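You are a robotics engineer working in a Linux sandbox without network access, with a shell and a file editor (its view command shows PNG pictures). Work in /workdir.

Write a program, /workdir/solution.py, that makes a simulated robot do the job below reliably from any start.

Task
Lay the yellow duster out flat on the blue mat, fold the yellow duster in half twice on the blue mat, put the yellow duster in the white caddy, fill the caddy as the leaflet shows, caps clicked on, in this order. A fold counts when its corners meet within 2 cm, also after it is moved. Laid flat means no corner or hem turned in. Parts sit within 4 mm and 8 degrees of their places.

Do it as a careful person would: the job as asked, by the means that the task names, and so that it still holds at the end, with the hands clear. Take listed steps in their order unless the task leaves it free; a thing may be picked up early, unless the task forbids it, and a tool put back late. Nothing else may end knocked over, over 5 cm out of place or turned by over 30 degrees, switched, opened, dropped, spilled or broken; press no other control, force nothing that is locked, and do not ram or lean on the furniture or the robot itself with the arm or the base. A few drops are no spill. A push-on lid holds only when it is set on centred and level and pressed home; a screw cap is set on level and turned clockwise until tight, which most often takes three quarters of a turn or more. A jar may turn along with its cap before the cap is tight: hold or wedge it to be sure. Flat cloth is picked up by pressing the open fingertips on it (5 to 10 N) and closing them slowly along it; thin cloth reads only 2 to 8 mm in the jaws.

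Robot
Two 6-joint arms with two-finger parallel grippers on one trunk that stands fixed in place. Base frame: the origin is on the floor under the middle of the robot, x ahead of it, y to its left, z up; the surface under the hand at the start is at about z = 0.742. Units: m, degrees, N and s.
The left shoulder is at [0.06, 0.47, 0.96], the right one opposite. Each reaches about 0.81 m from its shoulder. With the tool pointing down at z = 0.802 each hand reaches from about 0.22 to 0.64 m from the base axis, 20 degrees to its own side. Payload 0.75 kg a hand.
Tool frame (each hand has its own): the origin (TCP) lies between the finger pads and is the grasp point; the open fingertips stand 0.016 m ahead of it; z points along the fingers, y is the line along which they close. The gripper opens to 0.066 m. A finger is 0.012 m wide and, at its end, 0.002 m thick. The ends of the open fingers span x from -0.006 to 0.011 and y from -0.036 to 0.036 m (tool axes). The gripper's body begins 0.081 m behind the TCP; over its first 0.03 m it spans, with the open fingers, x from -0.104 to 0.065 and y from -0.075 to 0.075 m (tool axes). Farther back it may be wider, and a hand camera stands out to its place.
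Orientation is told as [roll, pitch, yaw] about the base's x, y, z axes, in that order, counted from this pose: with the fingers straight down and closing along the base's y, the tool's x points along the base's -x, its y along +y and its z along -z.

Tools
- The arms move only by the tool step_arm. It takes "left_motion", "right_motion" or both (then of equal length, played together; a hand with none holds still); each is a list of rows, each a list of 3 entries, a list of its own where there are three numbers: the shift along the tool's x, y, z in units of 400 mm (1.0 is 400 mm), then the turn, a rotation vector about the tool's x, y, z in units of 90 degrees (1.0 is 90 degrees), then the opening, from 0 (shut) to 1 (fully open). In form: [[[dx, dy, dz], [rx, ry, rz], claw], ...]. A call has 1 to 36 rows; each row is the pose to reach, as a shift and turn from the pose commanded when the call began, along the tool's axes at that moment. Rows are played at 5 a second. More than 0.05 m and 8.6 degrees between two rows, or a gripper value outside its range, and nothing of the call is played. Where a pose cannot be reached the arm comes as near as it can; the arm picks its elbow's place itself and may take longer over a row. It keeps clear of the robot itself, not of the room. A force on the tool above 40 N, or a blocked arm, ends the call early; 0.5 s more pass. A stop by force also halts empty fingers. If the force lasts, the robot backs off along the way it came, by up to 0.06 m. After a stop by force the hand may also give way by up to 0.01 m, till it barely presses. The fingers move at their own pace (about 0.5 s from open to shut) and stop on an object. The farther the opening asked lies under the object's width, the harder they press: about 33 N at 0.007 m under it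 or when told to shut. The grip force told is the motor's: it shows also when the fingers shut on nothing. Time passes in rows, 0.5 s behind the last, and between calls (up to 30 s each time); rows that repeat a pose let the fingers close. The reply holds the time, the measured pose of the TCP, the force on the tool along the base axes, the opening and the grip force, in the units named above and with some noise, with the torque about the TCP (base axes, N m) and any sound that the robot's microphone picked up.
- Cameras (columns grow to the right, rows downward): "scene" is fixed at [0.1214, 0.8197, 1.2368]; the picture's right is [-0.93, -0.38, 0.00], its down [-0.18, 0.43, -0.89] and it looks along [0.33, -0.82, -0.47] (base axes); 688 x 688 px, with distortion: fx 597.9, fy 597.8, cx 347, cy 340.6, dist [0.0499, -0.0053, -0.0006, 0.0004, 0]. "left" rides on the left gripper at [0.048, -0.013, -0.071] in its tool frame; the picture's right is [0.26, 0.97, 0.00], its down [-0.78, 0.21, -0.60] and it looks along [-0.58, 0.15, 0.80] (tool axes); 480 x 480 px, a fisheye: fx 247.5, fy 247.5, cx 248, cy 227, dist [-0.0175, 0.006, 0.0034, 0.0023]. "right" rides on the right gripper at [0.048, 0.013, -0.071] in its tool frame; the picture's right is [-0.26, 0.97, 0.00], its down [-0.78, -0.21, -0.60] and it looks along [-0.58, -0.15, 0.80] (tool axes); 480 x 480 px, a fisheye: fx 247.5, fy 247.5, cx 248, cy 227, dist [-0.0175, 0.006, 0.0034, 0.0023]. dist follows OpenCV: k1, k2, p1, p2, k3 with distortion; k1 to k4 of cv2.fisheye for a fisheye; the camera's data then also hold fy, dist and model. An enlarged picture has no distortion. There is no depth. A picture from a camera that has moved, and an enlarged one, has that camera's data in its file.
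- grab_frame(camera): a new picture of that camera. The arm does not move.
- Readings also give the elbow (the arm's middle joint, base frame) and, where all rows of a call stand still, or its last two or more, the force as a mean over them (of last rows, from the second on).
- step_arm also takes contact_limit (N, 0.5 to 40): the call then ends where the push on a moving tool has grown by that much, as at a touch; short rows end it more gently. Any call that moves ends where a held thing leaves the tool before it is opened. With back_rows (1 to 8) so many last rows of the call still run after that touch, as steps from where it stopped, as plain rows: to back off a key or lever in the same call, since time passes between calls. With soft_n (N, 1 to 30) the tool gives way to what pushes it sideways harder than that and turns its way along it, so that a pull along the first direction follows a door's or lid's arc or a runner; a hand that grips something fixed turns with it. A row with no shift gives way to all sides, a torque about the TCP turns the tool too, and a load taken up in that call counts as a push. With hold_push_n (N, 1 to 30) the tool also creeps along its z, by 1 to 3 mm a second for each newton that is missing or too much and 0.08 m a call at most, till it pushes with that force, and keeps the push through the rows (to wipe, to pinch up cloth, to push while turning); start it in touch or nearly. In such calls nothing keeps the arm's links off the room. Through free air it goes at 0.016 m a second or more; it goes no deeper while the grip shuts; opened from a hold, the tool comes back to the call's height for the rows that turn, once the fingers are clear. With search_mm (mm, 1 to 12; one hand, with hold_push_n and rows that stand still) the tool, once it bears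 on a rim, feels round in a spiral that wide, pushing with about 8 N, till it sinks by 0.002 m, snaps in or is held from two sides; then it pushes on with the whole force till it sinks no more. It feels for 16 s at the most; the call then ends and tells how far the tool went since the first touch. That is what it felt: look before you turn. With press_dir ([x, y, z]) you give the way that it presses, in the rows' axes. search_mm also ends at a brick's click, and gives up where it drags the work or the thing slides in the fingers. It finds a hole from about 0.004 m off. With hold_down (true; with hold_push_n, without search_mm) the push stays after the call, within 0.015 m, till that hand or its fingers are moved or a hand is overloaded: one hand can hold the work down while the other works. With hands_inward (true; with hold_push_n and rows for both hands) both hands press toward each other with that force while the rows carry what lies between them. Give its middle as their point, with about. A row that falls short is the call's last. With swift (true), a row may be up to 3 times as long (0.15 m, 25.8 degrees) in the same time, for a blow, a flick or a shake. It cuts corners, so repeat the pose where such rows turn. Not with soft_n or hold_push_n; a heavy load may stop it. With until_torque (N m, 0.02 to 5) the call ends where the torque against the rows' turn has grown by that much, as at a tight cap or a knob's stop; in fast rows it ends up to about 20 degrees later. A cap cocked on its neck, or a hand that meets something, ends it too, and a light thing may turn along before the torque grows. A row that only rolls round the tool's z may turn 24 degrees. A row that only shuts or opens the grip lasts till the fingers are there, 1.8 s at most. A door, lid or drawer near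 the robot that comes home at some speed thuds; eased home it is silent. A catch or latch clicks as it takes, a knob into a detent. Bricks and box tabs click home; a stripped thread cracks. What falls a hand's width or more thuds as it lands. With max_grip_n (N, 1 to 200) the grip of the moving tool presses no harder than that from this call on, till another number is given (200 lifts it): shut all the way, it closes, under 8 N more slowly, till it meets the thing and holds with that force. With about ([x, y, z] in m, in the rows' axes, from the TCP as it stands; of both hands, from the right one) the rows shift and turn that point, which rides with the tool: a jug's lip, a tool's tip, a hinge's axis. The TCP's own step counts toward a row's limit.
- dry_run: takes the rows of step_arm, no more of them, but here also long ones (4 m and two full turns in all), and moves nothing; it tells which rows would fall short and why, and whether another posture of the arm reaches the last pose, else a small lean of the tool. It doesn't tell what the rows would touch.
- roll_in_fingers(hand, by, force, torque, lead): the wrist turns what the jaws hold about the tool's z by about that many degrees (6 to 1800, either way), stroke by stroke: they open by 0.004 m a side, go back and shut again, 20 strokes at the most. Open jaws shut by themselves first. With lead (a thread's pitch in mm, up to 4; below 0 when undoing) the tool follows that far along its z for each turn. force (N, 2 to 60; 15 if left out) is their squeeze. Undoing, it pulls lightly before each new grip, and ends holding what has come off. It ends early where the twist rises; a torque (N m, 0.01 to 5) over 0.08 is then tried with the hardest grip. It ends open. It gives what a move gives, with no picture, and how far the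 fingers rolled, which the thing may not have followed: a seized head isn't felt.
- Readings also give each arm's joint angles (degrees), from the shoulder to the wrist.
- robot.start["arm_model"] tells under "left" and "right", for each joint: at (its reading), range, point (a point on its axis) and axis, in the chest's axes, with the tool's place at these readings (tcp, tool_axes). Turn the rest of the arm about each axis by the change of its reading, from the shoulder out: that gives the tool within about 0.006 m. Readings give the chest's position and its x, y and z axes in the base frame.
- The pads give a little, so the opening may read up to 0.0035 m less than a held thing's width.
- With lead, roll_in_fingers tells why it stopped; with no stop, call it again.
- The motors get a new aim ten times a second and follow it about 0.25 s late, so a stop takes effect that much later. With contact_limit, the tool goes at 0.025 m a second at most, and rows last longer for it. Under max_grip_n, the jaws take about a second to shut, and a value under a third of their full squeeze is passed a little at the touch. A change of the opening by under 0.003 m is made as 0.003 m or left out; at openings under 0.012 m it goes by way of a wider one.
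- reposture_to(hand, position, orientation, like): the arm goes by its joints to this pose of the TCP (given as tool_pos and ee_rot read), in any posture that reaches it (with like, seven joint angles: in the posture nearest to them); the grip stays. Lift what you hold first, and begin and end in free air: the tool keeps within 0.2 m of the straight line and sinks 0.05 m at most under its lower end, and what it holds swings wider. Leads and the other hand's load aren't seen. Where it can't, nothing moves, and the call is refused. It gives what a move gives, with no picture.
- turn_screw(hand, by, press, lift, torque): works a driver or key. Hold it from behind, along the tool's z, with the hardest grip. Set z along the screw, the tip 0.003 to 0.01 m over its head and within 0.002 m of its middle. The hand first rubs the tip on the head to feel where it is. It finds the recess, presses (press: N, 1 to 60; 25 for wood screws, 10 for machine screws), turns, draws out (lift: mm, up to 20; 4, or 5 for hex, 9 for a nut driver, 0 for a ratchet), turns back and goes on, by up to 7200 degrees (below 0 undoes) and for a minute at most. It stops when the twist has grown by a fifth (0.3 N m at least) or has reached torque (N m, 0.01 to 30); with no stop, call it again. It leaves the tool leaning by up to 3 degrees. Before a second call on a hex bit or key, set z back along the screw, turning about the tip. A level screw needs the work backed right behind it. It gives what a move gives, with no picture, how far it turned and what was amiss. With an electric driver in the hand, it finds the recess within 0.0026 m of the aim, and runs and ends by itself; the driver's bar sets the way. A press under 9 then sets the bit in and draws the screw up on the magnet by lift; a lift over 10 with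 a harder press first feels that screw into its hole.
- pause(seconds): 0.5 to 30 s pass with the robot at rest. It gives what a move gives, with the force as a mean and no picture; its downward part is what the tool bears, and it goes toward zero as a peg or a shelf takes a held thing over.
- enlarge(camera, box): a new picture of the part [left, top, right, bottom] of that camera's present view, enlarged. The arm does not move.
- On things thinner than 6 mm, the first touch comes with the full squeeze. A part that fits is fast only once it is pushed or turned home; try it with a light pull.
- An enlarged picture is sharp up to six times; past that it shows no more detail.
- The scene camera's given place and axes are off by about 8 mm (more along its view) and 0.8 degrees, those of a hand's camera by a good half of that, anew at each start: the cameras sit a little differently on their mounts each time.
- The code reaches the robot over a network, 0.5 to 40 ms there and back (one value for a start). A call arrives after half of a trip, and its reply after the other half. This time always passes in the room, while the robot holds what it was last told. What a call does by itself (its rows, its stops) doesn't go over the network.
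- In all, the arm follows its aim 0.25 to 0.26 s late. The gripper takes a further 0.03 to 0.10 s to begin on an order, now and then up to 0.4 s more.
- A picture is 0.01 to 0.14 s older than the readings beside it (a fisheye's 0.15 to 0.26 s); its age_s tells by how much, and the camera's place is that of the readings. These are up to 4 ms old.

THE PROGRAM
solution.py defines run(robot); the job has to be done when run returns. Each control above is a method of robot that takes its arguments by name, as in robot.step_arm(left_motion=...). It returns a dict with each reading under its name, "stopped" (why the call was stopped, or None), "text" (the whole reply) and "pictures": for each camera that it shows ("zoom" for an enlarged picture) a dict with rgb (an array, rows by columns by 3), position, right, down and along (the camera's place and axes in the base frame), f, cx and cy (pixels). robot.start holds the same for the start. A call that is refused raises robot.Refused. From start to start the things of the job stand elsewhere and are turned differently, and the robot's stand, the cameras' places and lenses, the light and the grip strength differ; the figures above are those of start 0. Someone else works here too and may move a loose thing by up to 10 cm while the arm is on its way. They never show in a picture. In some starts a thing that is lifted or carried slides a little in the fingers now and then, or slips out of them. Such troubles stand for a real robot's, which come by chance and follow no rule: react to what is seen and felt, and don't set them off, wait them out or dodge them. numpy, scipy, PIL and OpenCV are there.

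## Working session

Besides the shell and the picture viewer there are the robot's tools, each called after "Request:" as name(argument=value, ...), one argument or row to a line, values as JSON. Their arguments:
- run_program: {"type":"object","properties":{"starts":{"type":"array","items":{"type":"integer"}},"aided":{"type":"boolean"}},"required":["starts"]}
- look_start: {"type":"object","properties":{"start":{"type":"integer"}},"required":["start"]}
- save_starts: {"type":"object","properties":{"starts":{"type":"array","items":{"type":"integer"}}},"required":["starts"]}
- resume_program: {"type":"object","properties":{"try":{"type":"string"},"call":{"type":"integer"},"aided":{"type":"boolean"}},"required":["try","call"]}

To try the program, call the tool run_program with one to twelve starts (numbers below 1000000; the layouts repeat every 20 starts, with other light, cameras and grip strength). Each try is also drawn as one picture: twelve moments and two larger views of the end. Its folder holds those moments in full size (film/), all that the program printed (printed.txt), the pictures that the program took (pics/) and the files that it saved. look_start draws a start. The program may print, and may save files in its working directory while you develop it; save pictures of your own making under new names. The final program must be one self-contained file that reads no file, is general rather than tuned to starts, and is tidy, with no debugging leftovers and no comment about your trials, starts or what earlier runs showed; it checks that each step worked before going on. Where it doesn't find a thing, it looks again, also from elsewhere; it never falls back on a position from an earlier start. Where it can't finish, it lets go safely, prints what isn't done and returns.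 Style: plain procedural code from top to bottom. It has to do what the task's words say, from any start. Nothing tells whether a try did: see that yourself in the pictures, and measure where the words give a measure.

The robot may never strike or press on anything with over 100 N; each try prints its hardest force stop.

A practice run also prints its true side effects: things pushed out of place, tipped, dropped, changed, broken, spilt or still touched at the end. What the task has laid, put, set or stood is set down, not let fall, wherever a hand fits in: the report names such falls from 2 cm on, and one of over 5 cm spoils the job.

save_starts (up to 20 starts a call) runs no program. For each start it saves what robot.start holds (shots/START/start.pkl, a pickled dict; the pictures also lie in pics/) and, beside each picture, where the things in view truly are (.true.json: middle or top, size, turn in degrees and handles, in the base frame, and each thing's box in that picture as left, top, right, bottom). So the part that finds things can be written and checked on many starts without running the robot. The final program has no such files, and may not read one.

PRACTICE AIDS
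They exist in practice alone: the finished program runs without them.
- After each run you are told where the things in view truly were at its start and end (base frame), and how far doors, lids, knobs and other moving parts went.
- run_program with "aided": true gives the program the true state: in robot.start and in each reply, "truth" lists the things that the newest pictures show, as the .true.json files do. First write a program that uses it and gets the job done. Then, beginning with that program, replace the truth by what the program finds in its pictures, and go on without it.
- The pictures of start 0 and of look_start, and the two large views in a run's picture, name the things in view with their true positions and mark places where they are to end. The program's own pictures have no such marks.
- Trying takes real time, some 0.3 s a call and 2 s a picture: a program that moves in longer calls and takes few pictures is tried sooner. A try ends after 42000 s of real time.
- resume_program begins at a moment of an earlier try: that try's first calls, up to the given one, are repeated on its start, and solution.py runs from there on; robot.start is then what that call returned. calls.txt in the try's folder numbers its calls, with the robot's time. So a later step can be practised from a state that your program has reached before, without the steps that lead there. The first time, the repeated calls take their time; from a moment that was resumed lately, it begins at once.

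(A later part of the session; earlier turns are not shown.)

Request:
resume_program(
  try="006_start4",
  call=61,
  aided=true,
)

```text
start 4: the program ran to its end; ended at 162 s after 53 calls; force stops 1, the hardest at 45 N; side effects: none; picture: runs/008_start4/film.png
truly, at the start (base frame, m): yellow duster middle [0.377, 0.344, 0.763], its own corners [[0.417, 0.397, 0.741], [0.471, 0.322, 0.741], [0.352, 0.367, 0.794], [0.338, 0.429, 0.741]], 18% lying open; blue mat top [0.516, 0.01, 0.742], turned -90.0 degrees; white caddy top [0.469, -0.325, 0.745], turned -90.0 degrees; screen mist bottle middle [0.608, 0.275, 0.79], turned 16.0 degrees; swab tube middle [0.449, 0.261, 0.781], turned 13.0 degrees; lens brush middle [0.52, 0.33, 0.783], turned -29.0 degrees; air blower middle [0.712, 0.345, 0.797], turned 56.0 degrees; bottle cap middle [0.636, 0.366, 0.755], turned 69.0 degrees; tube cap middle [0.582, 0.41, 0.747], turned -145.0 degrees
truly, at the end (base frame, m): yellow duster middle [0.485, -0.009, 0.748], its own corners [[0.324, 0.092, 0.743], [0.613, 0.133, 0.743], [0.609, -0.127, 0.743], [0.368, -0.094, 0.743]], 78% lying open; blue mat top [0.516, 0.01, 0.742], turned -90.0 degrees; white caddy top [0.469, -0.325, 0.745], turned -90.0 degrees; screen mist bottle middle [0.608, 0.275, 0.79], turned 16.0 degrees; swab tube middle [0.449, 0.261, 0.781], turned 13.0 degrees; lens brush middle [0.52, 0.33, 0.783], turned -29.0 degrees; air blower middle [0.712, 0.345, 0.797], turned 56.0 degrees; bottle cap middle [0.636, 0.366, 0.755], turned 69.0 degrees; tube cap middle [0.582, 0.41, 0.747], turned -145.0 degrees
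```

```bash
cd /workdir && ls runs && tail -n 30 runs/00[78]*/dbg.txt | cut -c1-220
```

```text
002_start0
003_start0
003_start1
003_start4
003_start8
004_start0
004_start14
004_start3
005_start0
005_start2
005_start4
005_start9
006_start0
006_start1
006_start12
006_start4
006_start8
006_start9
007_start4
008_start4
==> runs/007_start4/dbg.txt <==
[66 94s] STOP stopped in row 7 (left hand): the held thing left the tool; the commanded pose is now the measured one
[67 98s] TRIAL p 45 t0 hold dt 3.6 ('l', 3.2, 2.4, 0.0209, 0.0022) ('r', 1.1, 3.2, 0.0216, 0.0022)
[76 103s]    after [[-8.0, -10.0, 1.0], [2.0, -3.0, 4.0]]
[81 112s] TRIAL p 45 t35 hold dt 4.3 ('l', 6.0, 7.0, 0.0022, 0.0022) ('r', 4.6, 2.9, 0.0022, 0.0022)
[90 118s]    after [[-4.0, -2.0, 1.0], [-4.0, -4.0, 1.0]]
[95 131s] TRIAL p 32 t0 hold dt 8.5 ('l', 3.6, 9.3, 0.0068, 0.0014) ('r', 2.3, 8.6, 0.0022, 0.0022)
[104 136s]    after [[-2.0, 2.0, 2.0], [-8.0, -7.0, 1.0]]
[109 146s] TRIAL p 60 t35 hold dt 5.7 ('l', 6.5, 5.0, 0.0022, 0.0022) ('r', 3.4, 9.5, 0.0025, 0.0025)
[118 152s]    after [[-10.0, -9.0, 1.0], [-18.0, 1.0, 1.0]]
[122 154s] wall 836

==> runs/008_start4/dbg.txt <==
[66 103s] TRIAL y 45 t0 pos dt 8.9 ('l', 12.5, 5.6, 0.0029, 0.0029) ('r', 13.2, 8.4, 0.0029, 0.0025)
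[73 107s]    after [[-9.0, -15.0, 1.0], [-11.0, 35.0, 1.0]]
[77 112s] STOP stopped in row 2 (right hand): the held thing left the tool; the commanded pose is now the measured one
[78 115s] TRIAL y 45 t35 pos dt 3.1 ('l', 12.3, -0.2, 0.0302, 0.0032) ('r', 13.0, 1.0, 0.0281, 0.0022)
[85 119s]    after [[4.0, -15.0, 3.0], [-5.0, 26.0, 1.0]]
[89 124s] STOP stopped in row 3 (left hand): the held thing left the tool; the commanded pose is now the measured one
[90 127s] TRIAL y 32 t0 pos dt 3.4 ('l', 12.7, 1.3, 0.0115, 0.0025) ('r', 10.9, 1.6, 0.0115, 0.0029)
[97 131s]    after [[-5.0, -0.0, 8.0], [8.0, 27.0, 1.0]]
[101 136s] STOP stopped in row 4 (left hand): the force on the tool passed its limit at 45 N (the readings are from after the stop) (hand on the other arm); the commanded pose is now the measured one
[103 153s] TRIAL y 60 t35 pos dt 16.3 ('l', 2.9, -0.9, 0.0022, 0.0022) ('r', -3.3, -3.4, 0.0, 0.0)
[110 157s]    after [[10.0, 8.0, 1.0], [-0.0, 2.0, 1.0]]
[114 162s] wall 474
```

```bash
cd /workdir && python3 -c "
import cv2,glob,numpy as np
c=[np.vstack([cv2.imread(f) for f in sorted(glob.glob('runs/%s_start4/cu_*.png'%r))]) for r in ('007','008')]
s=[cv2.resize(cv2.imread(sorted(glob.glob('runs/%s_start4/snap*.png'%r))[-1]),(400,400)) for r in ('007','008')]
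cv2.imwrite('v/a.png',np.vstack([np.hstack(c),np.hstack([s[0],s[0]*0,s[1],s[0]*0])]))"
```

```text
(no output)
```

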